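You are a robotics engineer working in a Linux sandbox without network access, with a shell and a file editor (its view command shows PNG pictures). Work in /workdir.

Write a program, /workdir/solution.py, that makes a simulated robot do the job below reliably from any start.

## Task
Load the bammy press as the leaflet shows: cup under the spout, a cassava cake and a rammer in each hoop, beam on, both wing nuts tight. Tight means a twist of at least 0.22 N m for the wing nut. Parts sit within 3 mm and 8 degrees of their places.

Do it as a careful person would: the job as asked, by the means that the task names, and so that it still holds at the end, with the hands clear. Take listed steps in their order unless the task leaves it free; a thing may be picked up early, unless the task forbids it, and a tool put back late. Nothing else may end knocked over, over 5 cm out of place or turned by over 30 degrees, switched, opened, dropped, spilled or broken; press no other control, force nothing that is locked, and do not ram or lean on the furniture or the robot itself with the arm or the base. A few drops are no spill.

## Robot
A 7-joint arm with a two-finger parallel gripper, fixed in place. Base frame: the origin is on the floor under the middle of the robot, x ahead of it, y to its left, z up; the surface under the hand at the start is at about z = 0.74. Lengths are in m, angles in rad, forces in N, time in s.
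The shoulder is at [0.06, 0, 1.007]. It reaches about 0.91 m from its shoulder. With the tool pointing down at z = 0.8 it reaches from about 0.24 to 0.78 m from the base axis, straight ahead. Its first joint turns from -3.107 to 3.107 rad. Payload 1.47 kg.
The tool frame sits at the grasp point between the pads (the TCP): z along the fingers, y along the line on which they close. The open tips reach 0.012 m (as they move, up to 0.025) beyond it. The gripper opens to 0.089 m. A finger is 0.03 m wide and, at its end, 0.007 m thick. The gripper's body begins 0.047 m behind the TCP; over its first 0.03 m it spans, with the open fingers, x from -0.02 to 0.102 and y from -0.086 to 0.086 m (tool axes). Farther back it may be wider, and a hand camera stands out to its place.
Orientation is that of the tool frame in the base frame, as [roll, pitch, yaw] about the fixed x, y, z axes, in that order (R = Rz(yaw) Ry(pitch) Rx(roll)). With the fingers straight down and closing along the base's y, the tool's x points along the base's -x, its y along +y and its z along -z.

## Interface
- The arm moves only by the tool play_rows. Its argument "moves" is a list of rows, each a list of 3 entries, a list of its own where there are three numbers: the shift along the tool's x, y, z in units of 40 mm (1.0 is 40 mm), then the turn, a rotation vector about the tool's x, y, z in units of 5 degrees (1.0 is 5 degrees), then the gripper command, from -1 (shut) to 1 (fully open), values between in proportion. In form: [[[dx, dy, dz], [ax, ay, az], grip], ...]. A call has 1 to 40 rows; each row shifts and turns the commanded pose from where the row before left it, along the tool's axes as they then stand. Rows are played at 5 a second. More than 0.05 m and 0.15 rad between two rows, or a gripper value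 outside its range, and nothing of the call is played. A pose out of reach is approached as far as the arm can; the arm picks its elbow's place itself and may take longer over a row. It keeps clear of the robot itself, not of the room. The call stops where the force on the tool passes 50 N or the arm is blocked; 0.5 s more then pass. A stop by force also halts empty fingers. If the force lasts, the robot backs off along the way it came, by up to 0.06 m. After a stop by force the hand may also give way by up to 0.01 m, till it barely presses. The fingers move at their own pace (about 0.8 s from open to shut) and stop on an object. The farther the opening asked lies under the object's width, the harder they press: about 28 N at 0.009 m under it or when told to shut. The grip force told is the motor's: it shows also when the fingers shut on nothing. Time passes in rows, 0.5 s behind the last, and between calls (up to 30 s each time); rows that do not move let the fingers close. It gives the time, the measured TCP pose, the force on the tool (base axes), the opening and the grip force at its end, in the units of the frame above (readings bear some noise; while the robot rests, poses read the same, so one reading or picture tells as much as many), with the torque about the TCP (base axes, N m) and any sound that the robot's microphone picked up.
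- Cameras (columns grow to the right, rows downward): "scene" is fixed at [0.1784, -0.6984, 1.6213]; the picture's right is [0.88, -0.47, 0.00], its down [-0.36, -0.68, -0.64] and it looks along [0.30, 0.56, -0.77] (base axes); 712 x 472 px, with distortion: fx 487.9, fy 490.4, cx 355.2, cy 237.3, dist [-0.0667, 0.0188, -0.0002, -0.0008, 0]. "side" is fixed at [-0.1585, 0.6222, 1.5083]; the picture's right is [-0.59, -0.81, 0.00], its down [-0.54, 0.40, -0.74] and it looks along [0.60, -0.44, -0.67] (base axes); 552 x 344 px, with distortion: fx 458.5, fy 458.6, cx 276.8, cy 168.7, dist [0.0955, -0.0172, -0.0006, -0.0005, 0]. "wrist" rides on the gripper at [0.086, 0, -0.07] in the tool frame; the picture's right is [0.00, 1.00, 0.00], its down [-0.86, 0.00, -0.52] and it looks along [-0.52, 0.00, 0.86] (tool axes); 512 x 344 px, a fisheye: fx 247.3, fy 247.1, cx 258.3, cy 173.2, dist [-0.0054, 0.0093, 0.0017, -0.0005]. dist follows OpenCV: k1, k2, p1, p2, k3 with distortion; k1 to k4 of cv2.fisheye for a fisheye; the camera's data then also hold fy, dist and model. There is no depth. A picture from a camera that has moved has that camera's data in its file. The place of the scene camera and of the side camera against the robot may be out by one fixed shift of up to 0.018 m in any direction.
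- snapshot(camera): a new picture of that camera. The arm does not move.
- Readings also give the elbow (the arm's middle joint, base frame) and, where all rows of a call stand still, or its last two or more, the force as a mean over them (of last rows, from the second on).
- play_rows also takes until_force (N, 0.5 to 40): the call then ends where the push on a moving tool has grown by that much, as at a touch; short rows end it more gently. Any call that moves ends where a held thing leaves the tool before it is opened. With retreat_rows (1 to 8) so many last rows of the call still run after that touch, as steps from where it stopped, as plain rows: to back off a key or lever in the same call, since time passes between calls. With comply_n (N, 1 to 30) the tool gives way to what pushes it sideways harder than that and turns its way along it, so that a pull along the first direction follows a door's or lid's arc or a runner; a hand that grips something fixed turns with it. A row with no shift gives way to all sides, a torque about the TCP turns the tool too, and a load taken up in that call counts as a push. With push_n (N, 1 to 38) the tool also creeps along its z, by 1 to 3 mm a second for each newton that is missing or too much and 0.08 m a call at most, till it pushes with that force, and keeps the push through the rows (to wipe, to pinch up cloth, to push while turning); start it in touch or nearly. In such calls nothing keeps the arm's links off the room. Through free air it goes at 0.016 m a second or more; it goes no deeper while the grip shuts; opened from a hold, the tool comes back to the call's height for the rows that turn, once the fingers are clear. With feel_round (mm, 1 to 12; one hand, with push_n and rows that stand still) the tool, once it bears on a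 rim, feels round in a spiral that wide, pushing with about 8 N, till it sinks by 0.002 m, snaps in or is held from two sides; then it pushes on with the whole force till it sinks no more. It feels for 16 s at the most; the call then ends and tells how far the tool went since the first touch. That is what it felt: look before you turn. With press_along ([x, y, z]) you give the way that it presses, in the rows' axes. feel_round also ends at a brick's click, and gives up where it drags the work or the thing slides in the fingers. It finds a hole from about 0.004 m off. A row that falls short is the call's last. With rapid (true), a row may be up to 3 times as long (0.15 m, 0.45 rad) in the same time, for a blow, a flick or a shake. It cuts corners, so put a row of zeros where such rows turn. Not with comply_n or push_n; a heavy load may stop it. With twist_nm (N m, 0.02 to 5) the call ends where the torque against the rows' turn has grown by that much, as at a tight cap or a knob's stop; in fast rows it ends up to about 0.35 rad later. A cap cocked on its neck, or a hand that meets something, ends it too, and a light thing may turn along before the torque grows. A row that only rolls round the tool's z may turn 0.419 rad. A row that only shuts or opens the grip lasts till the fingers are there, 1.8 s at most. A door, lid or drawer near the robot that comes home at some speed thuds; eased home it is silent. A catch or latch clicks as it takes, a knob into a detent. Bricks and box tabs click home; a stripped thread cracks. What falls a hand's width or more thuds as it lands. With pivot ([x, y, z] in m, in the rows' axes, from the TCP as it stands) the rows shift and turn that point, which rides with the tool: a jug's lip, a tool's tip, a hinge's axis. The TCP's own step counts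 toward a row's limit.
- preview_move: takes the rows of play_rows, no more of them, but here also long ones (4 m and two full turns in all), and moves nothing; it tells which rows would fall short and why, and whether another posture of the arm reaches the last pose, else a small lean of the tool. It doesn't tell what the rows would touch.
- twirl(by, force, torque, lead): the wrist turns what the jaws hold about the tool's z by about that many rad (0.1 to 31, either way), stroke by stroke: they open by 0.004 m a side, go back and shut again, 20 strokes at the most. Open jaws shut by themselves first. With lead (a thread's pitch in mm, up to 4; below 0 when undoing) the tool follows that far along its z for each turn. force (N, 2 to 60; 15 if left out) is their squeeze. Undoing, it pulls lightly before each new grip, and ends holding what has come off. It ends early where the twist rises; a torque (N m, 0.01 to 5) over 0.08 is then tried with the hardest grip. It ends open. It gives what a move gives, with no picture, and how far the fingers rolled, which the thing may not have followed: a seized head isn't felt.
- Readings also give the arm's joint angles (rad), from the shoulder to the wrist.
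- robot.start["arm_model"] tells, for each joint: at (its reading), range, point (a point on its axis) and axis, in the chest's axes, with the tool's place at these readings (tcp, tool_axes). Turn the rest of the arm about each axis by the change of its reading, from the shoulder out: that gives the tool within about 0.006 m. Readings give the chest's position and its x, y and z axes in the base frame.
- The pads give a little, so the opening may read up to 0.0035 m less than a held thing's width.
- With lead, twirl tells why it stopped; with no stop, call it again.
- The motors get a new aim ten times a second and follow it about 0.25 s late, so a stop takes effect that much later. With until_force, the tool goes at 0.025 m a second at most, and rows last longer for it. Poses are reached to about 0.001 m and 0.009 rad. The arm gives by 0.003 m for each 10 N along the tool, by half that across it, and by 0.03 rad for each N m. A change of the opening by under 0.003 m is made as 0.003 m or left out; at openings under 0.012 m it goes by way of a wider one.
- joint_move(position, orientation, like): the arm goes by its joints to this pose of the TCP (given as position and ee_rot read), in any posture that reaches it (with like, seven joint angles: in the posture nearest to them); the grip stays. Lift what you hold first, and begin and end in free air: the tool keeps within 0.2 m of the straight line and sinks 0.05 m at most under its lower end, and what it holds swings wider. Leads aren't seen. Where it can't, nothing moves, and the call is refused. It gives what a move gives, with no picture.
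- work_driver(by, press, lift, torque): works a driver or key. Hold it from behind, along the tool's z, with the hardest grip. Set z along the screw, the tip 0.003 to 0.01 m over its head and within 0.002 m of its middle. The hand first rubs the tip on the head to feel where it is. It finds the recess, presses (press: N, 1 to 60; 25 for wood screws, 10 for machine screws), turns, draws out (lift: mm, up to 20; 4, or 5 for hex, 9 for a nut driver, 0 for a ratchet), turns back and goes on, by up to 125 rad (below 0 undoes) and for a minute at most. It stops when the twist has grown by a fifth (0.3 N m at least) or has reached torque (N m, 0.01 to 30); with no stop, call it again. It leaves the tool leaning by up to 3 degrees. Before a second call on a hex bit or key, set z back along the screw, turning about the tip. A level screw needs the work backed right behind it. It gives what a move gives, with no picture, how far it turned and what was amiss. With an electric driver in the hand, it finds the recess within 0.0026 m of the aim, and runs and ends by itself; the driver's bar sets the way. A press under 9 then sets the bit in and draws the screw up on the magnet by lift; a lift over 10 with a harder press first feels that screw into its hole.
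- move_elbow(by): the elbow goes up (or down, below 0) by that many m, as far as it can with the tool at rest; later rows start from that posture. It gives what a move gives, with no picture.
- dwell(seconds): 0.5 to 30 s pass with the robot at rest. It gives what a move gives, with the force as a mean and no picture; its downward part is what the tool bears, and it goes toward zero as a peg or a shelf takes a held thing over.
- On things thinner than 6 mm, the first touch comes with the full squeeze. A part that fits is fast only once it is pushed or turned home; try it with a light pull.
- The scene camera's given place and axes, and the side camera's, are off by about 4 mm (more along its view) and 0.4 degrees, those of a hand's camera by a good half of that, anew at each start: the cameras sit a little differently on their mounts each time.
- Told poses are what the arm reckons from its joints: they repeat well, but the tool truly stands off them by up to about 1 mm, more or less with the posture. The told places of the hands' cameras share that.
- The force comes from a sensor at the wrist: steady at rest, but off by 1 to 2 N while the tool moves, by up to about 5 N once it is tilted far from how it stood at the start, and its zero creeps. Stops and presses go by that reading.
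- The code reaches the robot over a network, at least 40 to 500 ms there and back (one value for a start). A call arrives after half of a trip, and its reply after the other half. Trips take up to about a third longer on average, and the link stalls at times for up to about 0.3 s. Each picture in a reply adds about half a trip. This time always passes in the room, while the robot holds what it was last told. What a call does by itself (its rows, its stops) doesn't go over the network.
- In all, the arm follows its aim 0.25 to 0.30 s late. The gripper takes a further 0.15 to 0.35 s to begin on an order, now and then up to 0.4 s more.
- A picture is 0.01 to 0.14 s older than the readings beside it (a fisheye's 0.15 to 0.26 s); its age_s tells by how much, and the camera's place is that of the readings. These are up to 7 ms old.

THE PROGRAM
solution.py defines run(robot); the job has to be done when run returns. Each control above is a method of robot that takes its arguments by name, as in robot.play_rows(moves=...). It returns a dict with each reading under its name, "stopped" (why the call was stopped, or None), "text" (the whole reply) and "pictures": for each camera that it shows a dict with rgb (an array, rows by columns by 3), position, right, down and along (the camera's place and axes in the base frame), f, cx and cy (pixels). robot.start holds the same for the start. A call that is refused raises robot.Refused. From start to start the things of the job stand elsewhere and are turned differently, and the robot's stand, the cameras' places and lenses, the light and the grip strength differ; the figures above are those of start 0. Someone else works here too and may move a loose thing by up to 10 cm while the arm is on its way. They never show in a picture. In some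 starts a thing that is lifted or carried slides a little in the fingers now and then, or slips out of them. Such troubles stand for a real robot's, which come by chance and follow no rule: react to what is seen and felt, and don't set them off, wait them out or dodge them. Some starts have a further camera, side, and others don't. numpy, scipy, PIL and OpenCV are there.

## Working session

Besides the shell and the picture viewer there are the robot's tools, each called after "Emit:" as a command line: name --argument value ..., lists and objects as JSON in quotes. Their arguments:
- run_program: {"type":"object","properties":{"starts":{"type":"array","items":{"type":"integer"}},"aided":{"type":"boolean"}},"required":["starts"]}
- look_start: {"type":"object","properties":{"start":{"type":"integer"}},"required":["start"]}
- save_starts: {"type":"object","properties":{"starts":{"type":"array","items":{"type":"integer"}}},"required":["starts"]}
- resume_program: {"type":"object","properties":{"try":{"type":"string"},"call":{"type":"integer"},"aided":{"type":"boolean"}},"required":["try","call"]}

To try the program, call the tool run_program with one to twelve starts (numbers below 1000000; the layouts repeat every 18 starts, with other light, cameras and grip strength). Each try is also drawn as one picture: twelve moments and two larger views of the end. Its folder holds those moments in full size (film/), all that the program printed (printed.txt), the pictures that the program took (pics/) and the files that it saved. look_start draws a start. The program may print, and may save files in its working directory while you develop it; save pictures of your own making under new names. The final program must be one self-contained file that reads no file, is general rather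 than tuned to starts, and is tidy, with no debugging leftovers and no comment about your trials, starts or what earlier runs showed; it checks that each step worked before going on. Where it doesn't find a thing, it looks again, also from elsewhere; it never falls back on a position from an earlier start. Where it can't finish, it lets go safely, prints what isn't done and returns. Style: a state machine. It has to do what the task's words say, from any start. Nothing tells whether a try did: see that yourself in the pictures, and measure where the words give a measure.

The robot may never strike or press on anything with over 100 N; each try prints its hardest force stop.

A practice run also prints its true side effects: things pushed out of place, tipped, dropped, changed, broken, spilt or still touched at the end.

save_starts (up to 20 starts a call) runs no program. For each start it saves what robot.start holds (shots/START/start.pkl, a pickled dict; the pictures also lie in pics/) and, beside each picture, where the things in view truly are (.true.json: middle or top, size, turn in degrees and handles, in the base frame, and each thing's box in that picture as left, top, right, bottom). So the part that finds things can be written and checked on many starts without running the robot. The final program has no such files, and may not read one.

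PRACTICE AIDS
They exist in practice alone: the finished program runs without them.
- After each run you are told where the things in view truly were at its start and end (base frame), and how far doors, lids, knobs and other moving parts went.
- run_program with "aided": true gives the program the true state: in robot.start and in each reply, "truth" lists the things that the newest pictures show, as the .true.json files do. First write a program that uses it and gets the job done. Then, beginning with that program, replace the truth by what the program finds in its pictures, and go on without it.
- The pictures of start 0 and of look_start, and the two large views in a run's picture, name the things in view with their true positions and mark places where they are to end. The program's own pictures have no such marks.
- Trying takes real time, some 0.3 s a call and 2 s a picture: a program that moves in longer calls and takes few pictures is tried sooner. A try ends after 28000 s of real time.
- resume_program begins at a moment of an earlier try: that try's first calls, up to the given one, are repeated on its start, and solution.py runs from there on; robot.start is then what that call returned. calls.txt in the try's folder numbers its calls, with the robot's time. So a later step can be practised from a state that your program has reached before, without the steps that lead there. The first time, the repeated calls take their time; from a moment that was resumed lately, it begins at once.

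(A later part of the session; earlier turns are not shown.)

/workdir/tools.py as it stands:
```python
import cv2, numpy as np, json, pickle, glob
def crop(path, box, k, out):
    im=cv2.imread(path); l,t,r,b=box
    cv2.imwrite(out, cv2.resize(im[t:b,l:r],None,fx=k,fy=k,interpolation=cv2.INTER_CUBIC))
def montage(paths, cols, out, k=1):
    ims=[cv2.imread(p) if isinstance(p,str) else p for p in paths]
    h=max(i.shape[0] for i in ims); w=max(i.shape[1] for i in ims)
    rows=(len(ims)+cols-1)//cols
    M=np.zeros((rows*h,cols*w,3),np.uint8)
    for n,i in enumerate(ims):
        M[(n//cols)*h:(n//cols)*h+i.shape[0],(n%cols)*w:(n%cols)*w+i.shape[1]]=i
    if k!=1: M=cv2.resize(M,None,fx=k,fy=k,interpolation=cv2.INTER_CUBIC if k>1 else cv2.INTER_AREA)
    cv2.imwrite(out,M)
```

```bash
cd /workdir; for s in 1 2 3; do echo == $s; cut -c1-170 runs/017_start$s/trace.txt | grep -v 'locate->APP\|  > .* in place' | tail -n 75; done
```

```text
== 1
217 p51 take->BRING 0s w 0.0369 f 2.7
    p52 hold moved [0. 0. 0.] mm [ 0.  0. -0.] deg e0.24  0 sc 0.24 | true-est [-0.2  1.2  1. ] tilt 0
226 p52 insert->LEVEL 0s 
232 p52 level->VERIFY 0s 
236 p53 verify->CHOOSE 0s cake [497.8 118.  820.5] tilt 0 sc 0.75 | true-est [0.  0.9 0.9] tilt 0 off goal [ 0.4 -0.3 -0.1]
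243 p55 approach->TAKE 1s cake [326.1 565.  748.6] tilt 0 sc 0.58 | true-est [-1.3  0.9  0.9] tilt 0 style (0, 0) cost 0.0 direct True
    p56 hold moved [-0.1 -0.   1. ] mm [-0.  0.  0.] deg e0.29  0 sc 0.28 | true-est [-1.2  0.9  1.2] tilt 0
246 p56 take->BRING 0s w 0.0372 f 1.9
    p57 hold moved [-0.1 -0.  -0. ] mm [ 0. -0. -0.] deg e0.16  0 sc 0.16 | true-est [0.6 0.7 1. ] tilt 0
254 p57 insert->LEVEL 0s 
260 p57 level->VERIFY 0s 
264 p58 verify->CHOOSE 0s cake [497.6 -21.2 820.6] tilt 0 sc 0.59 | true-est [0.3 1.1 0.8] tilt 0 off goal [0.2 0.6 0. ]
272 p60 approach->TAKE 3s rammer [607.7 -87.8 756.6] tilt 0 sc 0.57 | true-est [1.1 0.7 0.8] tilt 0 style (0, 0) cost 0.0 direct True
    p61 hold moved [ 0.  0. -1.] mm [ 0.  0. -0.] deg e0.40  0 sc 0.39 | true-est [ 1.2  1.2 -1. ] tilt 0
275 p61 take->BRING 0s w 0.0239 f 28.5
    p62 hold moved [0.1 0.  1. ] mm [ 0.  0. -0.] deg e0.45  0 sc 0.45 | true-est [0.2 1.1 0. ] tilt 0
    stop {'until_force': 2.5} short by 3.2 F [0.6, 0.0, 0.2] M [-0.02, 0.1, 0.02]
283 p62 insert->VERIFY 0s 
290 p63 verify->CHOOSE 0s rammer [498.7  48.4 848.6] tilt 0 sc 0.55 | true-est [0.1 1.6 0.8] tilt 0 off goal [1.  0.3 0. ]
297 p65 approach->TAKE 3s rammer [ 415.6 -191.5  758.1] tilt 1 sc 0.65 | true-est [ 1.2  0.6 -0.7] tilt 0 style (0, 0) cost 0.0 direct True
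    p66 hold moved [0. 0. 0.] mm [0. 0. 0.] deg e0.37  1 sc 0.37 | true-est [ 0.8  0.4 -1. ] tilt 0
300 p66 take->BRING 0s w 0.0236 f 27.9
    p67 hold moved [0. 0. 0.] mm [ 0. -0.  0.] deg e0.28  0 sc 0.28 | true-est [ 0.   1.4 -0.8] tilt 1
    stop {'until_force': 2.5} short by 3.8 F [0.3, -0.1, -0.3] M [0.02, 0.05, 0.04]
308 p67 insert->VERIFY 0s 
315 p68 verify->CHOOSE 0s rammer [497.3 118.4 848.6] tilt 0 sc 0.32 | true-est [-0.4  1.8  0.8] tilt 0 off goal [-0.1  0.2 -0. ]
322 p70 approach->TAKE 2s rammer [ 574.3 -289.2  756.6] tilt 0 sc 0.59 | true-est [1.5 0.5 0.8] tilt 0 style (0, 0) cost 0.0 direct True
    p71 hold moved [0. 0. 0.] mm [-0.  0.  0.] deg e0.38  1 sc 0.37 | true-est [1.4 0.2 0.4] tilt 0
325 p71 take->BRING 0s w 0.0239 f 27.9
    p72 hold moved [0.1 0.  0. ] mm [-0.  0.  0.] deg e0.36  0 sc 0.36 | true-est [0.9 1.  0.5] tilt 0
    stop {'until_force': 2.5} short by 3.8 F [0.4, 0.1, 0.1] M [0.01, 0.07, 0.03]
333 p72 insert->VERIFY 0s 
340 p73 verify->CHOOSE 0s rammer [498.1 -22.  848.6] tilt 0 sc 0.32 | true-est [0.7 1.3 0.8] tilt 0 off goal [ 0.8 -0.2  0. ]
344 p73 locate !! it found no way there; nothing moved
  > locate: it found no way there; nothing moved
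346 p73 recover->SEARCH 0s 
348 p76 search->LOCATE 1s beam [ 310.3 -163.5  748.6] tilt 0 sc 0.88 | true-est [ 0.5 -0.2  0.8] tilt 0
358 p76 locate !! it found no way there; nothing moved
  > locate: it found no way there; nothing moved
360 p76 recover->SEARCH 0s 
362 p76 search !! it found no way there; nothing moved
  > search: it found no way there; nothing moved
364 p76 recover->SEARCH 0s 
366 p76 search !! it found no way there; nothing moved
  > search: it found no way there; nothing moved
368 p76 recover->SEARCH 0s 
370 p76 search !! it found no way there; nothing moved
  > search: it found no way there; nothing moved
372 p76 recover->SEARCH 0s 
374 p76 search !! it found no way there; nothing moved
  > search: it found no way there; nothing moved
376 p76 recover->SEARCH 0s 
378 p76 search !! it found no way there; nothing moved
  > search: it found no way there; nothing moved
380 p76 recover->SEARCH 0s 
382 p76 search !! it found no way there; nothing moved
  > search: it found no way there; nothing moved
384 p76 recover->SEARCH 0s 
386 p76 search !! it found no way there; nothing moved
  > search: it found no way there; nothing moved
388 p76 recover->SEARCH 0s 
390 p76 search !! it found no way there; nothing moved
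  > search: it found no way there; nothing moved
392 p76 recover->SEARCH 0s 
394 p76 search !! it found no way there; nothing moved
  > search: it found no way there; nothing moved
396 p76 recover->SEARCH 0s 
398 p76 search !! it found no way there; nothing moved
  > search: it found no way there; nothing moved
400 p76 recover->SEARCH 0s 
402 p76 search !! it found no way there; nothing moved
  > search: it found no way there; nothing moved
404 p76 recover->FINISH 0s 
  > not done: beam, wing nut, wing nut
404 p77 finish->DONE 0s 
== 2
    p41 hold moved [-0.3  0.   2. ] mm [-0.  0. -0.] deg e0.71  0 sc 0.71 | true-est [1.1 0.2 0.6] tilt 0
161 p41 take->BRING 0s w 0.049 f 22.3
    p42 hold moved [-0.1 -0.  -0. ] mm [ 0. -0. -0.] deg e0.53  0 sc 0.53 | true-est [ 0.7 -1.5  0.7] tilt 0
169 p42 insert->VERIFY 0s 
175 p43 verify->CHOOSE 0s hoop [506.1 336.7 830.2] tilt 0 sc 0.75 | true-est [ 0.5 -1.1 -0.7] tilt 0 off goal [ 0.6 -0.2  0. ]
182 p45 approach->TAKE 2s cake [190.1 501.5 750.2] tilt 0 sc 0.65 | true-est [ 0.5  0.1 -0.7] tilt 0 style (0, 0) cost 0.0 direct True
    p46 hold moved [ 0. -0. -1.] mm [ 0.  0. -0.] deg e0.20  0 sc 0.20 | true-est [ 0.5 -1.3 -2.4] tilt 0
185 p46 take->BRING 0s w 0.0364 f 2.5
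    p47 hold moved [0.1 0.  0. ] mm [0. 0. 0.] deg e0.17  0 sc 0.17 | true-est [ 0.2 -1.9 -2.4] tilt 0
193 p47 insert->LEVEL 0s 
199 p47 level->VERIFY 0s 
203 p48 verify->CHOOSE 0s cake [456.1 385.9 822.1] tilt 0 sc 0.49 | true-est [ 0.5 -0.4 -0.6] tilt 0 off goal [-0.3 -0.4 -0.1]
210 p50 approach->TAKE 1s cake [ 12.3 559.  750.2] tilt 0 sc 0.61 | true-est [ 1.4 -0.5 -0.7] tilt 0 style (0, 0) cost 0.0 direct True
    p51 hold moved [-0. -0.  1.] mm [ 0.  0. -0.] deg e0.25  0 sc 0.25 | true-est [ 0.7 -0.4 -0.7] tilt 0
213 p51 take->BRING 0s w 0.0367 f 2.1
    p52 hold moved [-0.  0.  0.] mm [-0. -0. -0.] deg e0.17  0 sc 0.17 | true-est [ 0.5 -1.3 -0.6] tilt 0
221 p52 insert->LEVEL 0s 
227 p52 level->VERIFY 0s 
231 p53 verify->CHOOSE 0s cake [406.2 435.6 822.2] tilt 0 sc 0.54 | true-est [ 0.5 -1.1 -0.7] tilt 0 off goal [-0.1  0.1 -0. ]
238 p55 approach->TAKE 1s cake [100.9 775.7 750.2] tilt 0 sc 0.66 | true-est [ 0.8 -0.2 -0.7] tilt 0 style (20, 0) cost 1.7 direct True
    p56 hold moved [ 0.1 -0.   0. ] mm [-0. -0. -0.] deg e0.36  0 sc 0.36 | true-est [ 0.7  0.1 -0.7] tilt 0
241 p56 take->BRING 0s w 0.0367 f 2.1
    p57 hold moved [-1.4 -0.   3.7] mm [ 0.  0. -0.] deg e0.42  0 sc 0.41 | true-est [ 0.4 -1.1  2.5] tilt 1
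249 p57 insert->LEVEL 0s 
    stop {'until_force': 3.5} short by 2.2 F [-0.4, 0.5, 0.5] M [-0.06, -0.01, 0.0]
    stop {'until_force': 3.5} short by 6.6 F [-0.7, -0.1, 1.3] M [-0.04, -0.06, -0.02]
    stop {'until_force': 3.5} short by 1.7 F [-0.7, 0.7, 0.6] M [-0.09, 0.0, -0.01]
    stop {'until_force': 3.5} short by 2.8 F [-0.4, 0.0, 0.8] M [-0.01, 0.0, -0.01]
    stop {'until_force': 3.5} short by 2.4 F [-0.7, -0.1, 1.5] M [0.01, 0.02, -0.04]
    stop {'until_force': 3.5} short by 1.9 F [-0.3, 0.6, 1.0] M [-0.07, 0.05, -0.01]
255 p57 level !! the cake does not lie flat
  > level: the cake does not lie flat
283 p57 recover->SEARCH 0s 
285 p60 search->LOCATE 4s cake [413.2 434.6 841.6] tilt 6 sc 0.61 | true-est [ -6.4  -0.1 -20.1] tilt 0
299 p62 approach->TAKE 4s cake [411.5 434.6 840.1] tilt 5 sc 0.45 | true-est [ -4.8  -0.  -18.6] tilt 0 style (0, 0) cost 3.1 direct True
    p63 hold moved [ 0.3 -0.3 -4. ] mm [ 0. -0.  0.] deg e0.36  6 sc 0.07 | true-est [ -4.6  -0.  -67.6] tilt 0
302 p63 take->BRING 0s w 0.0493 f 21.7
310 p63 bring->SET_ASIDE 0s 
    stop {'until_force': 3} short by 7.7 F [0.6, 0.4, -0.2] M [-0.05, 0.08, 0.02]
310 p63 set_aside->LOCATE 0s 
315 p64 locate->SEARCH 0s cake [205.4 539.2 750.2] tilt 0 sc 0.00 | true-est [ 201.3 -104.6   71.3] tilt 0
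319 p67 search->LOCATE 1s cake [391.8 443.6 839.7] tilt 3 sc 0.38 | true-est [ 15.   -9.  -18.2] tilt 0
333 p69 approach->SEARCH 2s cake [404.2 436.3 844.5] tilt 1 sc 0.40 | true-est [  2.5  -1.7 -23. ] tilt 0 style (0, 0) cost 3.1 direct True
336 p72 search->LOCATE 3s cake [459.  386.3 843.2] tilt 2 sc 0.49 | true-est [ -2.3  -0.6 -21.7] tilt 0
350 p74 approach->TAKE 3s cake [455.4 384.3 841.1] tilt 3 sc 0.43 | true-est [  1.2   1.4 -19.7] tilt 0 style (0, 0) cost 3.0 direct True
    p75 hold moved [0.2 0.1 3. ] mm [-0.  0.  0.] deg e0.29  3 sc 0.07 | true-est [ -0.2   0.6 -62.2] tilt 0
353 p75 take->BRING 0s w 0.049 f 21.7
    p76 hold moved [ 0. -0. -0.] mm [-0.  0.  0.] deg e0.25  0 sc 0.24 | true-est [  0.5  -1.8 -57.9] tilt 0
    stop {'until_force': 2} short by 22.1 F [0.8, 0.5, -0.1] M [-0.08, 0.11, 0.02]
    p77 hold moved [-0.1  0.  -3. ] mm [-0.  0.  0.] deg e0.28  0 sc 0.27 | true-est [  1.4  -2.6 -53.3] tilt 0
    stop {'until_force': 2} short by 19.8 F [-0.1, 0.4, 1.3] M [-0.07, -0.03, 0.01]
    p78 hold moved [ 0.  0. -4.] mm [0. 0. 0.] deg e0.18  0 sc 0.17 | true-est [  0.4  -1.  -52.8] tilt 0
    stop {'until_force': 2} short by 23.4 F [0.1, 0.5, 0.7] M [-0.08, 0.08, 0.02]
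    p79 hold moved [-0.  0. -1.] mm [0. 0. 0.] deg e0.25  0 sc 0.25 | true-est [ -0.   -1.4 -53.5] tilt 0
    stop {'until_force': 2} short by 19.2 F [1.2, 0.8, 1.5] M [-0.14, 0.16, 0.02]
    p80 hold moved [-0. -0. -0.] mm [0. 0. 0.] deg e0.11  0 sc 0.08 | true-est [  1.7   0.4 -48.4] tilt 0
    stop {'until_force': 2} short by 18.8 F [0.2, -0.1, 1.3] M [0.0, 0.06, 0.03]
    p81 hold moved [-0.  0. -0.] mm [0. 0. 0.] deg e0.13  0 sc 0.09 | true-est [ -0.5   0.4 -48.3] tilt 0
    stop {'until_force': 2} short by 18.4 F [0.7, 0.2, 0.0] M [-0.05, 0.07, 0.02]
    p82 hold moved [-0.  0. -0.] mm [-0.  0.  0.] deg e0.12  1 sc 0.08 | true-est [  1.9  -2.4 -48.5] tilt 0
    stop {'until_force': 2} short by 18.1 F [0.6, 0.4, 0.2] M [-0.03, 0.13, 0.02]
    p83 hold moved [-0.  0. -1.] mm [ 0.  0. -0.] deg e0.16  0 sc 0.12 | true-est [ -0.4  -0.5 -50.1] tilt 0
    stop {'until_force': 2} short by 19.5 F [0.8, 0.5, 0.3] M [-0.08, 0.08, 0.03]
    p84 hold moved [ 0. -0.  4.] mm [-0.  0. -0.] deg e0.16  1 sc 0.09 | true-est [  2.3  -1.3 -44.8] tilt 0
    stop {'until_force': 2} short by 15.4 F [0.4, 0.0, 0.2] M [0.02, 0.08, 0.03]
    p85 hold moved [ 0. -0.  1.] mm [-0.  0. -0.] deg e0.13  1 sc 0.07 | true-est [  0.6   1.  -47.7] tilt 0
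    stop {'until_force': 2} short by 14.5 F [0.7, 0.3, 0.8] M [-0.03, 0.09, 0.03]
362 p85 insert->SET_ASIDE 1s 
    stop {'until_force': 3} short by 25.2 F [-0.2, -0.5, 3.7] M [-0.19, -0.08, -0.02]
413 p85 set_aside->LOCATE 0s 
419 p86 locate->SEARCH 0s cake [204.  537.7 750.2] tilt 1 sc 0.00 | true-est [ 203.6 -103.    71.4] tilt 0
423 p89 search->LOCATE 1s cake [392.  442.8 838.6] tilt 4 sc 0.30 | true-est [ 15.6  -8.  -17.1] tilt 0
434 p89 locate->FINISH 0s cake [392.  442.8 838.6] tilt 4 sc 0.30 | true-est [ 15.6  -8.  -17.1] tilt 0
  > not done: cake, rammer, rammer, rammer, beam, wing nut, wing nut
434 p90 finish->DONE 0s 
== 3
392 p87 approach->TAKE 3s rammer [598.9  72.8 845.4] tilt 175 sc 0.37 | true-est [-6.1 -2.8  4.1] tilt 0 style (-10, 3) cost 3.5 direct False
395 p87 take !! the fingers missed the rammer
  > take: the fingers missed the rammer
399 p87 recover->SEARCH 0s 
402 p90 search->SURVEY 3s rammer [598.9  73.  845.8] tilt 175 sc 0.00 | true-est [-5.  -4.   3.8] tilt 0
413 p101 survey->TAKE_STOCK 0s 
446 p101 take_stock->CHOOSE 22s beam:0.84 mmer:0.49  nut:0.41/104  nut:0.33/90 mmer:0.64/2
450 p103 approach->TAKE 4s rammer [594.3  68.9 851.6] tilt 3 sc 0.77 | true-est [-0.3  0.4 -2.1] tilt 0 style (0, 0) cost 2.7 direct True
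    p104 hold moved [-0. -0. -1.] mm [-0. -0. -0.] deg e0.37  3 sc 0.36 | true-est [-0.1  0.9 -3.3] tilt 1
453 p104 take->BRING 0s w 0.024 f 27.8
    p105 hold moved [-0.1  0.  -0. ] mm [-0. -0.  0.] deg e0.31  0 sc 0.31 | true-est [-1.2  0.3 -3.4] tilt 3
    stop {'until_force': 2.5} short by 5.8 F [-0.6, 1.0, 0.2] M [-0.13, -0.2, 0.02]
462 p105 insert->VERIFY 0s 
469 p106 verify->CHOOSE 0s rammer [593.3  69.8 850.3] tilt 0 sc 0.42 | true-est [ 0.7  0.2 -0.8] tilt 0 off goal [-0.7 -0.3  0. ]
476 p108 approach->TAKE 1s rammer [ 760.1 -440.3  758.3] tilt 0 sc 0.59 | true-est [ 0.8  0.3 -0.8] tilt 0 style (30, 0) cost 2.6 direct False
    p109 hold moved [-0.  0. -0.] mm [ 0. -0.  0.] deg e0.59  0 sc 0.59 | true-est [ 1.  -0.  -1.3] tilt 0
479 p109 take->SET_ASIDE 0s w 0.024 f 28.2
486 p109 set_aside->LOCATE 0s 
495 p111 approach->TAKE 3s rammer [ 563.5 -256.   759.1] tilt 0 sc 0.63 | true-est [ 0.4  0.2 -1.5] tilt 0 style (0, 0) cost 0.0 direct True
    p112 hold moved [ 0.1 -0.   0. ] mm [-0.  0.  0.] deg e0.43  0 sc 0.42 | true-est [ 0.3  0.7 -1.3] tilt 0
498 p112 take->BRING 0s w 0.024 f 27.8
    p113 hold moved [ 0.1 -0.   0. ] mm [ 0. -0. -0.] deg e0.35  0 sc 0.35 | true-est [-0.   0.4 -1.6] tilt 0
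    stop {'until_force': 2.5} short by 2.4 F [-0.7, 0.8, 3.1] M [-0.1, -0.13, 0.02]
506 p113 insert->VERIFY 0s 
  > the rammer is not in its place
513 p114 verify->SEARCH 0s 
518 p117 search->LOCATE 4s rammer [594.8 -70.  851.9] tilt 2 sc 0.45 | true-est [ 0.1  1.2 -2.4] tilt 0
531 p119 approach->TAKE 4s rammer [594.2 -70.4 851.2] tilt 4 sc 0.80 | true-est [ 0.7  1.6 -1.7] tilt 0 style (0, 0) cost 2.9 direct True
    p120 hold moved [0. 0. 0.] mm [-0.  0.  0.] deg e0.35  3 sc 0.35 | true-est [ 0.1  1.3 -1.5] tilt 2
534 p120 take->BRING 0s w 0.0235 f 27.7
    p121 hold moved [ 0. -0.  0.] mm [-0. -0.  0.] deg e0.47  0 sc 0.46 | true-est [ 0.7  0.8 -2.1] tilt 2
    stop {'until_force': 2.5} short by 3.7 F [-1.4, 0.3, 0.5] M [-0.05, -0.2, 0.02]
542 p121 insert->VERIFY 0s 
  > the rammer is not in its place
549 p122 verify->SEARCH 0s 
553 p125 search->LOCATE 3s rammer [595.7 -70.5 852.5] tilt 4 sc 0.55 | true-est [-0.8  0.6 -3.1] tilt 0
565 p127 approach->TAKE 5s rammer [595.3 -69.6 851.1] tilt 2 sc 0.58 | true-est [-0.4 -0.3 -1.6] tilt 0 style (0, 0) cost 2.6 direct True
    p128 hold moved [ 0.1  0.  -1. ] mm [-0.  0. -0.] deg e0.34  2 sc 0.34 | true-est [-0.1  0.2 -1.9] tilt 0
568 p128 take->BRING 0s w 0.024 f 27.7
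    p129 hold moved [ 0.1  0.  -1. ] mm [ 0.  0. -0.] deg e0.32  0 sc 0.32 | true-est [ 0.1  0.5 -3.4] tilt 2
    stop {'until_force': 2.5} short by 5.5 F [-1.2, 0.6, 0.8] M [-0.1, -0.17, 0.01]
577 p129 insert->VERIFY 0s 
  > the rammer is not in its place
584 p130 verify->SEARCH 0s 
588 p133 search->LOCATE 4s rammer [595.3 -68.6 851.9] tilt 4 sc 0.54 | true-est [-0.4 -0.4 -2.4] tilt 0
601 p135 approach->TAKE 4s rammer [594.2 -68.6 850.9] tilt 2 sc 0.58 | true-est [ 0.7 -0.2 -1.5] tilt 0 style (0, 0) cost 2.7 direct True
    p136 hold moved [ 0.1 -0.   0. ] mm [-0.  0. -0.] deg e0.36  2 sc 0.36 | true-est [ 0.2 -0.6 -2.5] tilt 0
604 p136 take->BRING 0s w 0.0243 f 27.8
    p137 hold moved [ 0. -0. -1.] mm [ 0. -0. -0.] deg e0.30  0 sc 0.29 | true-est [ 0.3  0.5 -3. ] tilt 2
    stop {'until_force': 2.5} short by 5.4 F [-1.4, 0.7, 0.8] M [-0.1, -0.2, 0.02]
613 p137 insert->VERIFY 0s 
  > the rammer is not in its place
620 p138 verify->SEARCH 0s 
624 p141 search->LOCATE 3s rammer [594.2 -69.6 851.7] tilt 1 sc 0.52 | true-est [-0.3 -0.3 -2.1] tilt 0
637 p143 approach->TAKE 4s rammer [594.7 -69.6 851.3] tilt 3 sc 0.92 | true-est [-0.8 -0.3 -1.8] tilt 0 style (0, 0) cost 2.7 direct True
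    p144 hold moved [ 0.1  0.  -2. ] mm [ 0. -0.  0.] deg e0.37  3 sc 0.37 | true-est [-0.6 -0.3 -4.2] tilt 0
640 p144 take->BRING 0s w 0.024 f 28.3
    p145 hold moved [-0. -0.  2.] mm [-0. -0.  0.] deg e0.34  0 sc 0.33 | true-est [-0.1  0.5 -1.6] tilt 3
    stop {'until_force': 2.5} short by 4.9 F [-1.6, 0.4, 0.3] M [-0.06, -0.25, 0.02]
648 p145 insert->VERIFY 0s 
  > the rammer is not in its place
655 p146 verify->SEARCH 0s 
659 p149 search->LOCATE 3s rammer [593.3 -69.1 852.4] tilt 1 sc 0.49 | true-est [ 0.6  0.3 -2.8] tilt 0
671 p151 approach->TAKE 4s rammer [594.4 -69.3 851.1] tilt 5 sc 0.89 | true-est [-0.5  0.4 -1.6] tilt 0 style (0, 0) cost 3.0 direct True
    p152 hold moved [0. 0. 0.] mm [-0. -0.  0.] deg e0.30  5 sc 0.30 | true-est [ 0.1  0.4 -1.7] tilt 0
674 p152 take->BRING 0s w 0.024 f 27.7
    p153 hold moved [0. 0. 0.] mm [-0. -0. -0.] deg e0.40  0 sc 0.40 | true-est [-0.4 -0.  -1.9] tilt 4
    stop {'until_force': 2.5} short by 4.7 F [-1.2, 0.3, 0.3] M [-0.08, -0.22, 0.02]
682 p153 insert->VERIFY 0s 
  > the rammer is not in its place
689 p154 verify->SEARCH 0s 
693 p157 search->LOCATE 4s rammer [594.2 -69.2 851.8] tilt 2 sc 0.45 | true-est [-0.4  0.4 -2.3] tilt 0
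703 p157 locate->FINISH 0s rammer [594.2 -69.2 851.8] tilt 2 sc 0.45 | true-est [-0.4  0.4 -2.3] tilt 0
  > not done: rammer, beam, wing nut, wing nut
703 p158 finish->DONE 0s 
```

```bash
cd /workdir/dev; cat vision.py lib.py x_rec.py
```

```text
class Camera:
    """What is learnt about the wrist camera: how it sits on its mount, and how it renders grey."""

    def __init__(self):
        self.mount, self.grey = np.eye(4), np.zeros(3, np.float32)


def log_colours(rgb):
    logs = np.log(cv2.GaussianBlur(rgb.astype(np.float32), (0, 0), 0.9) + 4)
    return np.stack([logs[..., 0] - logs[..., 1], logs[..., 1] - logs[..., 2], logs[..., 1]], -1)


def edge_field(image):
    """Edge strength (saturating at 1) times the cosine and sine of twice the edge's normal angle."""
    gx, gy = (cv2.Sobel(image, cv2.CV_32F, *order) / 8 for order in ((1, 0), (0, 1)))
    field = np.stack([(gx * gx - gy * gy).sum(2), 2 * (gx * gy).sum(2)], -1)
    return field / (np.linalg.norm(field, axis=2, keepdims=True) + 40)


def sample(grid, uv):
    u = np.clip(np.rint(uv[..., 0]), 0, grid.shape[1] - 1).astype(int)
    v = np.clip(np.rint(uv[..., 1]), 0, grid.shape[0] - 1).astype(int)
    return grid[v, u]


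class View:
    """One picture of the wrist camera."""

    def __init__(self, picture, width, camera):
        self.picture, self.camera = picture, camera
        axes = np.c_[picture["right"], picture["down"], picture["along"]]
        self.told = frame(Rotation.from_matrix(axes).as_matrix(), picture["position"])
        self.tool = self.told @ inv(CAMERA)
        self.image = cv2.GaussianBlur(picture["rgb"].astype(np.float32), (0, 0), 0.6)
        self.colours = log_colours(picture["rgb"])
        solids = hand_shape(round(width, 3)).solids
        self.width, self.free, self.free_of_palm = width, self._free_of(solids[:7]), self._free_of(solids[6:7])
        self.cache = {}

    @property
    def pose(self):
        return self.told @ self.camera.mount

    @property
    def eye(self):
        return self.pose[:3, 3]

    def project(self, points):
        p, k = self.picture, self.picture["dist"]
        local = carry(inv(self.pose), points)
        radius = np.hypot(local[..., 0], local[..., 1]) + 1e-12
        angle = np.minimum(np.arctan2(radius, local[..., 2]), 1.5)
        a2 = angle * angle
        scale = angle * (1 + a2 * (k[0] + a2 * (k[1] + a2 * (k[2] + a2 * k[3])))) / radius
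        return local[..., :2] * scale[..., None] * [p["f"], p["fy"]] + [p["cx"], p["cy"]]

    def _free_of(self, solids):
        p = self.picture
        v, u = np.indices(self.image.shape[:2])
        blocked = (np.hypot(u - p["cx"], v - p["cy"]) > 1.02 * p["f"]).astype(np.uint8)
        for _, _, corners in solids:
            between = (corners[:, None] + corners[None]).reshape(-1, 3) / 2
            uv = self.project(carry(self.tool, between))
            cv2.fillConvexPoly(blocked, cv2.convexHull(np.rint(uv).astype(np.int32)), 1)
        blocked[[0, -1]], blocked[:, [0, -1]] = 1, 1
        return cv2.dilate(blocked, np.ones((7, 7), np.uint8)) == 0

    def likeness(self, tint):
        if tint not in self.cache:
            off = ((self.colours - self.camera.grey)[..., :2] - tint[:2]) / tint[2:]
            self.cache[tint] = np.exp(-0.25 * (off ** 2).sum(2) ** 2 / 2).astype(np.float32)
        return self.cache[tint]

    def edges(self, zoom):
        """The edge field of the picture shrunk by `zoom`, at full size."""
        if zoom not in self.cache:
            small = cv2.resize(self.image, None, fx=1 / zoom, fy=1 / zoom, interpolation=cv2.INTER_AREA)
            self.cache[zoom] = cv2.resize(cv2.GaussianBlur(edge_field(small), (0, 0), 0.6), self.image.shape[1::-1])
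        return self.cache[zoom]

    def shows(self, points, screens=()):
        uv = self.project(points)
        between_fingers = np.abs((points - self.tool[:3, 3]) @ self.tool[:3, 1]) < self.width / 2 + 0.001
        shown = sample(self.free, uv) | between_fingers & sample(self.free_of_palm, uv)
        for thing in screens:
            back = inv(thing.pose)
            shown[shown] = ~thing.kind.shape.hides(carry(back, self.eye), carry(back, points[shown]), 0.0005)
        return shown

    def outline(self, shape, pose, screens=()):
        """The outline points in sight, their pixels, and the outline's normals in the picture."""
        eye = carry(inv(pose), self.eye)
        points = shape.contour(eye)
        keep = ~shape.hides(eye, points)
        points, tangents = carry(pose, points[keep]), shape.tangents[keep] @ pose[:3, :3].T
        keep = self.shows(points, screens)
        uv = self.project(points[keep])
        along = self.project(points[keep] + 1e-4 * tangents[keep]) - uv
        along /= np.linalg.norm(along, axis=1, keepdims=True) + 1e-12
        return points[keep], uv, along[:, ::-1] * [1, -1]

    def nearest_edges(self, uv, normals, reach):
        """For each outline pixel: how far along its normal the best edge lies, and how much to trust it."""
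        steps = np.arange(-reach - 1.5, reach + 1.51, 0.5)
        profile = 0
        for aside in (-1.2, 0, 1.2):
            at = uv[:, None] + steps[:, None] * normals[:, None] + aside * (normals[:, ::-1] * [1, -1])[:, None]
            profile = profile + cv2.remap(self.image, at.astype(np.float32), None, cv2.INTER_CUBIC) / 3
        slope = np.linalg.norm(profile[:, 2:] - profile[:, :-2], axis=2)
        before, here, after, steps = slope[:, :-2], slope[:, 1:-1], slope[:, 2:], steps[2:-2]
        merit = np.where((here >= before) & (here > after), here, 0) * np.exp(-(steps / reach) ** 2)
        best = np.arange(len(uv)), merit.argmax(1)
        offset = steps[best[1]] + 0.25 * (before - after)[best] / np.minimum((before - 2 * here + after)[best], -1e-6)
        return offset, np.clip((here[best] - 3) / 18, 0, 1) * (merit[best] > 0)


FLAT, HERE = (0.01, 0.01, 0, 0, 0, 0.2), np.zeros((1, 3))


def twist(x):
    return frame(turn(x[3:]), x[:3])


def fit(views, thing, slack, screens=(), reaches=(3, 2, 1.5, 1.5), axes=np.eye(3), calibrate=False):
    """Move a thing's outline onto the edges. `slack` is the spread allowed in shift and turn along `axes`."""
    camera, pose, middle = views[0].camera, thing.pose, thing.middle
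    slack = np.r_[slack, np.array([0.004] * 3 + [0.007] * 3) * calibrate] + 1e-9
    pivot, x, mount = frame(axes, middle), np.zeros(12), camera.mount
    for reach in reaches:
        rows, offsets, trust = [], [], []
        for view in views:
            points, uv, normals = view.outline(thing.kind.shape, pose, screens)
            if len(points) == 0:
                continue
            pull = np.stack([((view.project(points + 1e-5 * e) - uv) * normals).sum(1) for e in np.eye(3)], 1) / 1e-5
            lens = view.pose[:3, :3]
            rows.append(np.hstack([pull @ axes, np.cross(points - middle, pull) @ axes,
                                   -pull @ lens, -np.cross(points - view.eye, pull) @ lens]))
            found = view.nearest_edges(uv, normals, reach)
            offsets.append(found[0])
            trust.append(found[1])
        if not rows:
            break
        J, offsets, trust, step = np.vstack(rows) * slack, np.concatenate(offsets), np.concatenate(trust), np.zeros(12)
        for i in range(8):
            weight = trust / (1 + ((offsets - J @ step) / max(0.6, reach * 0.7 ** i)) ** 2) ** 2
            step = np.linalg.solve(J.T @ (J * weight[:, None]) + np.eye(12), J.T @ (weight * offsets) - x / slack)
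        x += step * slack
        pose = pivot @ twist(x[:6]) @ inv(pivot) @ thing.pose
        if calibrate:
            camera.mount = mount @ twist(x[6:])
    edges = edge_scores(views, thing.kind, pose, HERE, screens, 0)[0]
    return Thing(thing.kind, pose, edges * colour_scores(views, thing.kind, pose, HERE, screens)[0], edges)


def nearness(view, points):
    return (0.3 / np.linalg.norm(points - view.eye, axis=-1)) ** 3


def colour_scores(views, kind, pose, shifts, screens=()):
    """For each shift of the pose: how well the pictures show the kind's tint there (0 to 1)."""
    skin, total, weights = carry(pose, kind.skin), 0.0, 1e-6
    for view in views:
        points = skin + shifts[:, None]
        weight = view.shows(points.reshape(-1, 3), screens).reshape(points.shape[:2]) * nearness(view, points[:, :1])
        total = total + (weight * sample(view.likeness(kind.tint), view.project(points))).sum(1)
        weights = weights + weight.sum(1)
    return total / weights


def edge_scores(views, kind, pose, shifts, screens=(), blur=0.0016):
    """For each small shift of the pose: how well edges of every bearing follow the outline (up to 1), forgiving about `blur`."""
    total, weights, whole = np.zeros(len(shifts)), 1e-9, 0.0
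    for view in views:
        points, _, normals = view.outline(kind.shape, pose, screens)
        if len(points) == 0:
            continue
        weight = nearness(view, points.mean(0))
        zoom = max(1.0, round(2 * blur * view.picture["f"] / np.linalg.norm(points.mean(0) - view.eye)) / 2)
        wanted = np.c_[normals[:, 0] ** 2 - normals[:, 1] ** 2, 2 * normals[:, 0] * normals[:, 1]]
        support = (sample(view.edges(zoom), view.project(points + shifts[:, None])) * wanted).sum(2)
        bearing = np.floor(np.arctan2(wanted[:, 1], wanted[:, 0]) * 2 / np.pi) % 4
        weakest = np.min([support[:, bearing == b].mean(1) for b in range(4) if (bearing == b).mean() > 0.1], 0)
        total += weight * len(points) * (support.mean(1) + weakest) / 2
        weights += weight * len(points)
        whole = max(whole, weight * 0.25 * len(kind.shape.points))
    return total / max(weights, whole)


def held_pose(view, kind, hold):
    """Where the picture shows a thing to sit in the hand, given where it sat; None if it isn't there.

    Round things are squashed a little by the jaws, so their size tells nothing: they are only followed downward."""
    expected, axes = view.tool @ hold, view.tool[:3, :3]
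    pivot = view.tool @ frame(p=(0, 0, fingertip(view.width) - 0.008))
    slides = lattice(np.arange(-8, 9) * 0.001 if kind.order else [0], [0], np.arange(-4, 15) * 0.001)
    shifts = slides[:, :1] * axes[:, 0] - slides[:, 2:] * UP
    doubt = 6 * np.linalg.norm(slides * [2, 0, 1], axis=1)
    guesses = []
    for pitch in np.arange(-6, 7) * (0.02 if kind.long else 0.06) if kind.order else [0]:
        pose = pivot @ frame(turn([0, pitch, 0])) @ inv(pivot) @ expected
        merit = edge_scores([view], kind, pose, shifts, (), 0.0008) - doubt - 0.4 * abs(pitch)
        guesses.append((merit.max(), shifted(pose, shifts[merit.argmax()]), pitch))
    merit, pose, pitch = max(guesses, key=lambda g: g[0])
    slack = (0.001, 0.0002, 0.0005, 0.0005, 0.03 if pitch else 0.003, 0.001) if kind.order else (0.0002, 0, 0.0001, 0, 0, 0)
    return inv(view.tool) @ fit([view], Thing(kind, pose), slack, (), (2, 1.5, 1.5), axes).pose if merit > 0.12 else None


def blue_rim(views, thing):
    """How much bluer a tube's rim is than both grey and what lies next to it."""
    blues = []
    for view in views:
        inner, rim, outer = (sample(view.colours, view.project(carry(thing.pose, around(radius, [thing.kind.height]))))[:, 1]
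                             for radius in (0.018, 0.0237, 0.03))
        blues += list(np.minimum(view.camera.grey[1], (inner + outer) / 2) - rim)
    return np.percentile(blues, 65)


def resting(kind, R, spot):
    """The pose, turned by R, with the middle over `spot` and the lowest corner at its height."""
    middle = R @ UP * kind.height / 2
    low = (kind.shape.corners @ R[2]).min()
    return frame(R, np.asarray(spot) - [middle[0], middle[1], low if abs(low) > 0.0012 else 0])


def rest_turns(kind, tilts):
    turns = []
    for tilt in tilts:
        upright = tilt % 180 == 0
        span = 2 * np.pi / kind.order if upright and kind.order else 2 * np.pi
        step = min(0.3, 0.008 / np.abs(kind.shape.points).max())
        count = 1 if upright and not kind.order else math.ceil(span / max(step, 0.07))
        turns += [about_z(span * i / count) @ turn([np.radians(tilt), 0, 0]) for i in range(count)]
    return turns


def sweep(views, kind, spots, turns, screens=(), most=5):
    """The best places among `spots` for a thing of this kind, in any of these orientations."""
    views = [v for v in views if v.shows(spots).any()]
    lifted = spots + UP * min(kind.height, 0.02) / 2
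    likely = np.zeros(len(spots), bool)
    for view in views:
        uv = view.project(lifted)
        reach = int(0.012 * view.picture["f"] / (view.eye[2] - spots[0, 2])) * 2 + 1
        busy = cv2.blur(np.linalg.norm(view.edges(1.0), axis=2), (2 * reach, 2 * reach))
        tinted = cv2.blur(view.likeness(kind.tint), (reach, reach))
        likely |= sample(view.free, uv) & (sample(tinted, uv) > 0.2) & ((sample(busy, uv) > 0.15) | (kind is PRESS))
    spots = spots[likely]
    if len(spots) == 0:
        return []
    poses = [resting(kind, R, np.zeros(3)) for R in turns]
    colour = np.array([colour_scores(views, kind, pose, spots) for pose in poses])
    colour[colour < max(0.35, 0.8 * colour.max() if kind.long else 0)] = 0
    tiles = np.unique(np.floor(spots[:, :2] / 0.04), axis=0, return_inverse=True)[1].ravel()
    scores = np.zeros(colour.shape)
    for i, pose in enumerate(poses):
        for tile in np.unique(tiles[colour[i] > 0]):
            members = np.flatnonzero((tiles == tile) & (colour[i] > 0))
            centre = spots[members].mean(0)
            near = sorted((v for v in views if v.shows(centre[None] + UP * 0.02, screens)[0]), key=lambda v: -nearness(v, centre))
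            scores[i, members] = colour[i, members] * edge_scores(near[:3], kind, shifted(pose, centre), spots[members] - centre)
    found = []
    while len(found) < most and scores.max() > 0.12:
        i, j = np.unravel_index(scores.argmax(), scores.shape)
        found.append(Thing(kind, shifted(poses[i], spots[j]), scores[i, j]))
        scores[:, np.linalg.norm(spots - spots[j], axis=1) < 0.016] = 0
    return found
import sys,os,pickle,time; sys.path.insert(0,'/workdir')
from tools import montage
for _m in ('head','geom','shape','models','vision','world','plan','rig','job'):
    if os.path.exists(f'/workdir/dev/{_m}.py'): exec(compile(open(f'/workdir/dev/{_m}.py').read(),_m+'.py','exec'))
np.set_printoptions(suppress=True,linewidth=170,precision=4)
def load(s,run='014'):
    L=pickle.load(open(f'/workdir/runs/{run}_start{s}/log.pkl','rb')); T={}
    for l in L:
        for t in l['truth'] or []: T[(t['name'],tuple(t['centre']))]=t
    return [l for l in L if l['cam']=='wrist'],list(T.values())
def draw(view,things,k=1,pad=None,screens=(),mask=False):
    im=view.picture['rgb'][:,:,::-1].copy()
    if mask: im[cv2.morphologyEx(view.free.astype(np.uint8),cv2.MORPH_GRADIENT,np.ones((2,2),np.uint8))>0]=(255,0,255)
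    uv=np.vstack([np.zeros((0,2))]+[view.outline(t.kind.shape,t.pose,[s for s in screens if s is not t])[1] for t in things]); l=t=0
    if pad is not None and len(uv):
        l,t=np.maximum(uv.min(0).astype(int)-pad,0); r,b=uv.max(0).astype(int)+pad; im=im[t:b,l:r]
    im=cv2.resize(im,None,fx=k,fy=k,interpolation=cv2.INTER_CUBIC)
    for u in uv: cv2.circle(im,tuple(np.round((u-[l,t]+0.5)*k-0.5).astype(int).tolist()),1 if k>3 else 0,(0,255,0),-1)
    return im
def runlog(run):
    start,log=pickle.load(open(f'/workdir/runs/{run}/log.pkl','rb'))
    pics=[None]; w=start['width']
    for n,(name,kw,r) in enumerate(log):
        if isinstance(r,dict):
            w=r.get('width',w)
            if r.get('pictures'): pics.append(dict(n=n,pic=r['pictures']['wrist'],width=w,truth=r.get('truth'),reading=r))
    return start,log,pics
def label(im,s):
    im=np.ascontiguousarray(im); cv2.putText(im,str(s),(3,14),0,0.5,(0,0,0),3); cv2.putText(im,str(s),(3,14),0,0.5,(0,255,255),1); return im
def show(run,idx,box=None,k=1,cols=3):
    pics=runlog(run)[2]; ims=[]
    for i in idx:
        im=pics[i]['pic']['rgb'][:,:,::-1]
        if box: im=im[box[1]:box[3],box[0]:box[2]]
        ims.append(label(cv2.resize(im,None,fx=k,fy=k,interpolation=cv2.INTER_CUBIC),i))
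    montage(ims,cols,'/workdir/v/a.png')
def views_of(run):
    start,log,pics=runlog(run); cam=Camera()
    V=[None]+[View(p['pic'],p['width'],cam) for p in pics[1:19]]
    tm=TableMap(V[1:12],TABLE); cam.grey=tm.grey
    finds=[sharpen(best_views(V[1:12],t.middle,(),4),t,FLAT) for t in sweep(V[1:12],PRESS,tm.spots(step=2),rest_turns(PRESS,[0]))]
    press=max(finds,key=lambda t:t.score)
    press=fit(V[12:19],press,(0.01,0.01,0.002,0,0,0.03),(),(10,8,6,4,3,2,1.5,1.5),calibrate=True)
    get=lru_cache(None)(lambda i: View(pics[i]['pic'],pics[i]['width'],cam))
    return get,pics,World(tm,press),log
def true_near(p,name,point):
    return min((t for t in p['truth'] if name in t['name']),key=lambda t:np.linalg.norm(np.array(t['centre'])-point))
def fitdims(build,d0,obs,reaches=(3,2,1.5,1.5,1.5),fixed=()):
    """obs: list of [views,pose,slack6,screens]; returns dims and poses"""
    names=[k for k in d0 if k not in fixed]; d=dict(d0); xs=[np.zeros(6) for o in obs]
    def P(o,x):
        piv=frame(p=o[1][:3,3]); return piv@twist(x)@inv(piv)@o[1]
    for reach in reaches:
        S=build(**d); Sd=[build(**{**d,k:d[k]+1e-5}) for k in names]; rows=[];off=[];tr=[]
        for n,(o,x) in enumerate(zip(obs,xs)):
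            pose=P(o,x)
            for v in o[0]:
                eye=carry(inv(pose),v.eye); pts=S.contour(eye); keep=~S.hides(eye,pts); keep[keep]=v.shows(carry(pose,pts[keep]),o[3])
                if not keep.any(): continue
                _,uv,nn=v.outline(S,pose,o[3]); J=np.zeros((len(uv),len(names)+6*len(obs)))
                for j,s in enumerate(Sd):
                    if len(s.points)!=len(S.points): raise Exception('count changed '+names[j])
                    J[:,j]=((v.project(carry(pose,s.contour(eye)[keep]))-uv)*nn).sum(1)/1e-5
                for j in range(6): J[:,len(names)+6*n+j]=((v.project(carry(P(o,x+1e-5*np.eye(6)[j]),pts[keep]))-uv)*nn).sum(1)/1e-5
                a,b=v.nearest_edges(uv,nn,reach); rows.append(J); off.append(a); tr.append(b)
        slack=np.r_[[0.002]*len(names),np.concatenate([o[2] for o in obs])]+1e-9
        J=np.vstack(rows)*slack; off=np.concatenate(off); tr=np.concatenate(tr); x0=np.r_[np.zeros(len(names)),np.concatenate(xs)]/slack; st=0*slack
        for i in range(8):
            w=tr/(1+((off-J@st)/max(0.6,reach*0.7**i))**2)**2; H=J.T@(J*w[:,None])+np.eye(len(slack)); st=np.linalg.solve(H,J.T@(w*off)-x0)
        st=st*slack
        for j,k in enumerate(names): d[k]+=st[j]
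        xs=[x+st[len(names)+6*n:][:6] for n,x in enumerate(xs)]
    sd=np.sqrt(np.diag(np.linalg.inv(H)))*slack*0.5
    print('inl %.3f'%(w.sum()/tr.sum()),' '.join('%s=%.2f(%.2f)'%(k,d[k]*1000,sd[j]*1000) for j,k in enumerate(names)))
    return d,[P(o,x) for o,x in zip(obs,xs)]
class Stop(BaseException): pass
class Replay:
    class Refused(Exception): pass
    def __init__(s,start,log,upto): s.start,s.log,s.i,s.upto=start,log,0,upto
    def __getattr__(s,name):
        def call(**kw):
            if s.i>=s.upto: raise Stop()
            n,k,r=s.log[s.i]; s.i+=1; assert n==name,(s.i-1,n,name)
            if isinstance(r,str): raise s.Refused(r)
            return r
        return call
def replay(run,upto):
    """State of the run's own program just before call `upto`, moved into the current classes."""
    import types,io,contextlib
    cache=f'/workdir/runs/{run}/state{upto}.pkl'
    start,log,pics=runlog(run)
    if not os.path.exists(cache):
        src=open(f'/workdir/runs/{run}/solution.py').read().split('import pickle, time')[0]
        m=types.ModuleType('old'); sys.modules['old']=m; exec(src,m.__dict__)
        job=m.Job(Replay(start,log,upto))
        try:
            with contextlib.redirect_stdout(io.StringIO()): job.run()
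        except Stop: pass
        job.robot=job.rig.robot=None
        for v in job.views+job.sights: v.cache={}
        class P(pickle.Pickler):
            def persistent_id(s,o): return o.name if isinstance(o,m.Kind) else None
        P(open(cache,'wb')).dump(job)
    class U(pickle.Unpickler):
        def find_class(s,mod,name): return globals()[name] if mod=='old' else super().find_class(mod,name)
        def persistent_load(s,name): return next(k for k in globals().values() if isinstance(k,Kind) and k.name==name)
    return U(open(cache,'rb')).load(),log,pics


import pickle, time, traceback
np.set_printoptions(suppress=True,linewidth=200,precision=2)
TRACE=[]
def note(*a): TRACE.append(' '.join(str(x) for x in a))
class Rec:
    def __init__(s,robot): s.robot=robot; s.start=robot.start; s.Refused=robot.Refused; s.log=[]; s.truth=[]; s.last=robot.start; s.npic=0
    def __getattr__(s,name):
        def call(**kw):
            try: r=getattr(s.robot,name)(**kw)
            except s.Refused as e: s.log.append((name,kw,str(e))); raise
            k=dict(r); k.pop('text',None)
            if r.get('pictures'): s.npic+=1
            s.truth=r.get('truth') or s.truth
            s.log.append((name,kw,k)); s.last=r
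            extra={a:r[a] for a in r if any(w in a for w in('sound','hear','reach','short')) }
            if extra: note('      !',extra)
            return r
        return call
def mm(x): return (np.asarray(x)*1000).round(1)
def dpose(a,b): return '%s mm %s deg'%(mm(a[:3,3]-b[:3,3]),np.degrees(Rotation.from_matrix(a[:3,:3]@b[:3,:3].T).as_rotvec()).round(1))
def desc(job,t):
    s='%s %s tilt %.0f sc %.2f'%(t.kind.name,mm(t.middle),np.degrees(t.tilt),t.score)
    T=[(np.linalg.norm(np.array(x['centre'])-t.middle),x) for x in job.robot.truth if t.kind.name.split()[-1] in x['name']]
    if T:
        x=min(T,key=lambda a:a[0])[1]; s+=' | true-est %s tilt %s'%(mm(x['centre']+job.rig.offset-t.middle-(t.pose[:3,1]*-0.0145 if t.kind is BOARD else 0)),x['tilt'])
    return s
def instrument(job):
    rec=job.robot
    def wrap(name):
        f=getattr(job,name)
        def g():
            t0=time.process_time(); n0=len(rec.log)
            try: out=f()
            except Exception as e: note('%d p%d %s !! %s'%(n0,rec.npic,name,e)); raise
            s=''
            if name in('locate','approach','search'): s=desc(job,job.thing)
            if name=='approach' and job.grasp: s+=' style %s cost %.1f direct %s'%(job.grasp.style,job.grasp.cost,job.direct)
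            if name=='take': s='w %s f %s'%(job.rig.width,job.rig.reading['finger_force'])
            if name=='verify' and job.slot.thing: s=desc(job,job.slot.thing)+' off goal %s'%mm(job.slot.thing.pose[:3,3]-job.goal(job.slot)[:3,3])
            if name=='calibrate' and job.world: s='press %s sc %.2f mount %s offset %s leaflet %s %.2f'%(mm(job.world.press.pose[:3,3]),job.world.press.score,dpose(job.rig.camera.mount,np.eye(4)),mm(job.rig.offset),dpose(inv(job.world.press.pose)@job.world.leaflet.pose,np.eye(4)),job.world.leaflet.score)
            if name=='take_stock': s=' '.join('%s:%.2f%s'%(t.kind.name[-4:],t.score,'/%.0f'%np.degrees(t.tilt) if t.tilt>0.01 else '') for t in job.world.loose)
            if name not in('choose','bring') or out.name not in('LOCATE','INSERT'): note('%d p%d %s->%s %.0fs %s'%(n0,rec.npic,name,out.name,time.process_time()-t0,s))
            return out
        setattr(job,name,g)
    for st in State:
        if st.name!='DONE': wrap(st.name.lower())
    hp=globals()['held_pose']
    def held(view,kind,hold):
        h=hp(view,kind,hold)
        if h is not None:
            t=fit([view],Thing(job.thing.kind,view.tool@h),(0,)*6); note('    p%d hold moved'%rec.npic,dpose(h,job.hold),'e%.2f'%t.edges,desc(job,t)[len(t.kind.name):].split('tilt',1)[1])
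        return h
    globals()['held_pose']=held
    cr=job.rig.creep
    def creep(tool,step,**kw):
        r=cr(tool,step,**kw)
        if r: note('    stop',kw,'short by',mm(job.rig.pose[2,3]-tool[2,3]),'F',job.rig.reading['wrist_force'],'M',job.rig.reading['torque'])
        return r
    job.rig.creep=creep
import builtins
def print(*a): note('  >',*a)
def run(robot):
    rec=Rec(robot); job=Job(rec); instrument(job)
    try: job.run()
    except Exception: note(traceback.format_exc()); builtins.print(traceback.format_exc()[-600:])
    open('trace.txt','w').write('\n'.join(TRACE)+'\n')
    pickle.dump((robot.start,rec.log),open('log.pkl','wb'))
    builtins.print([t for t in TRACE if t.startswith('  >')][-1:])
```

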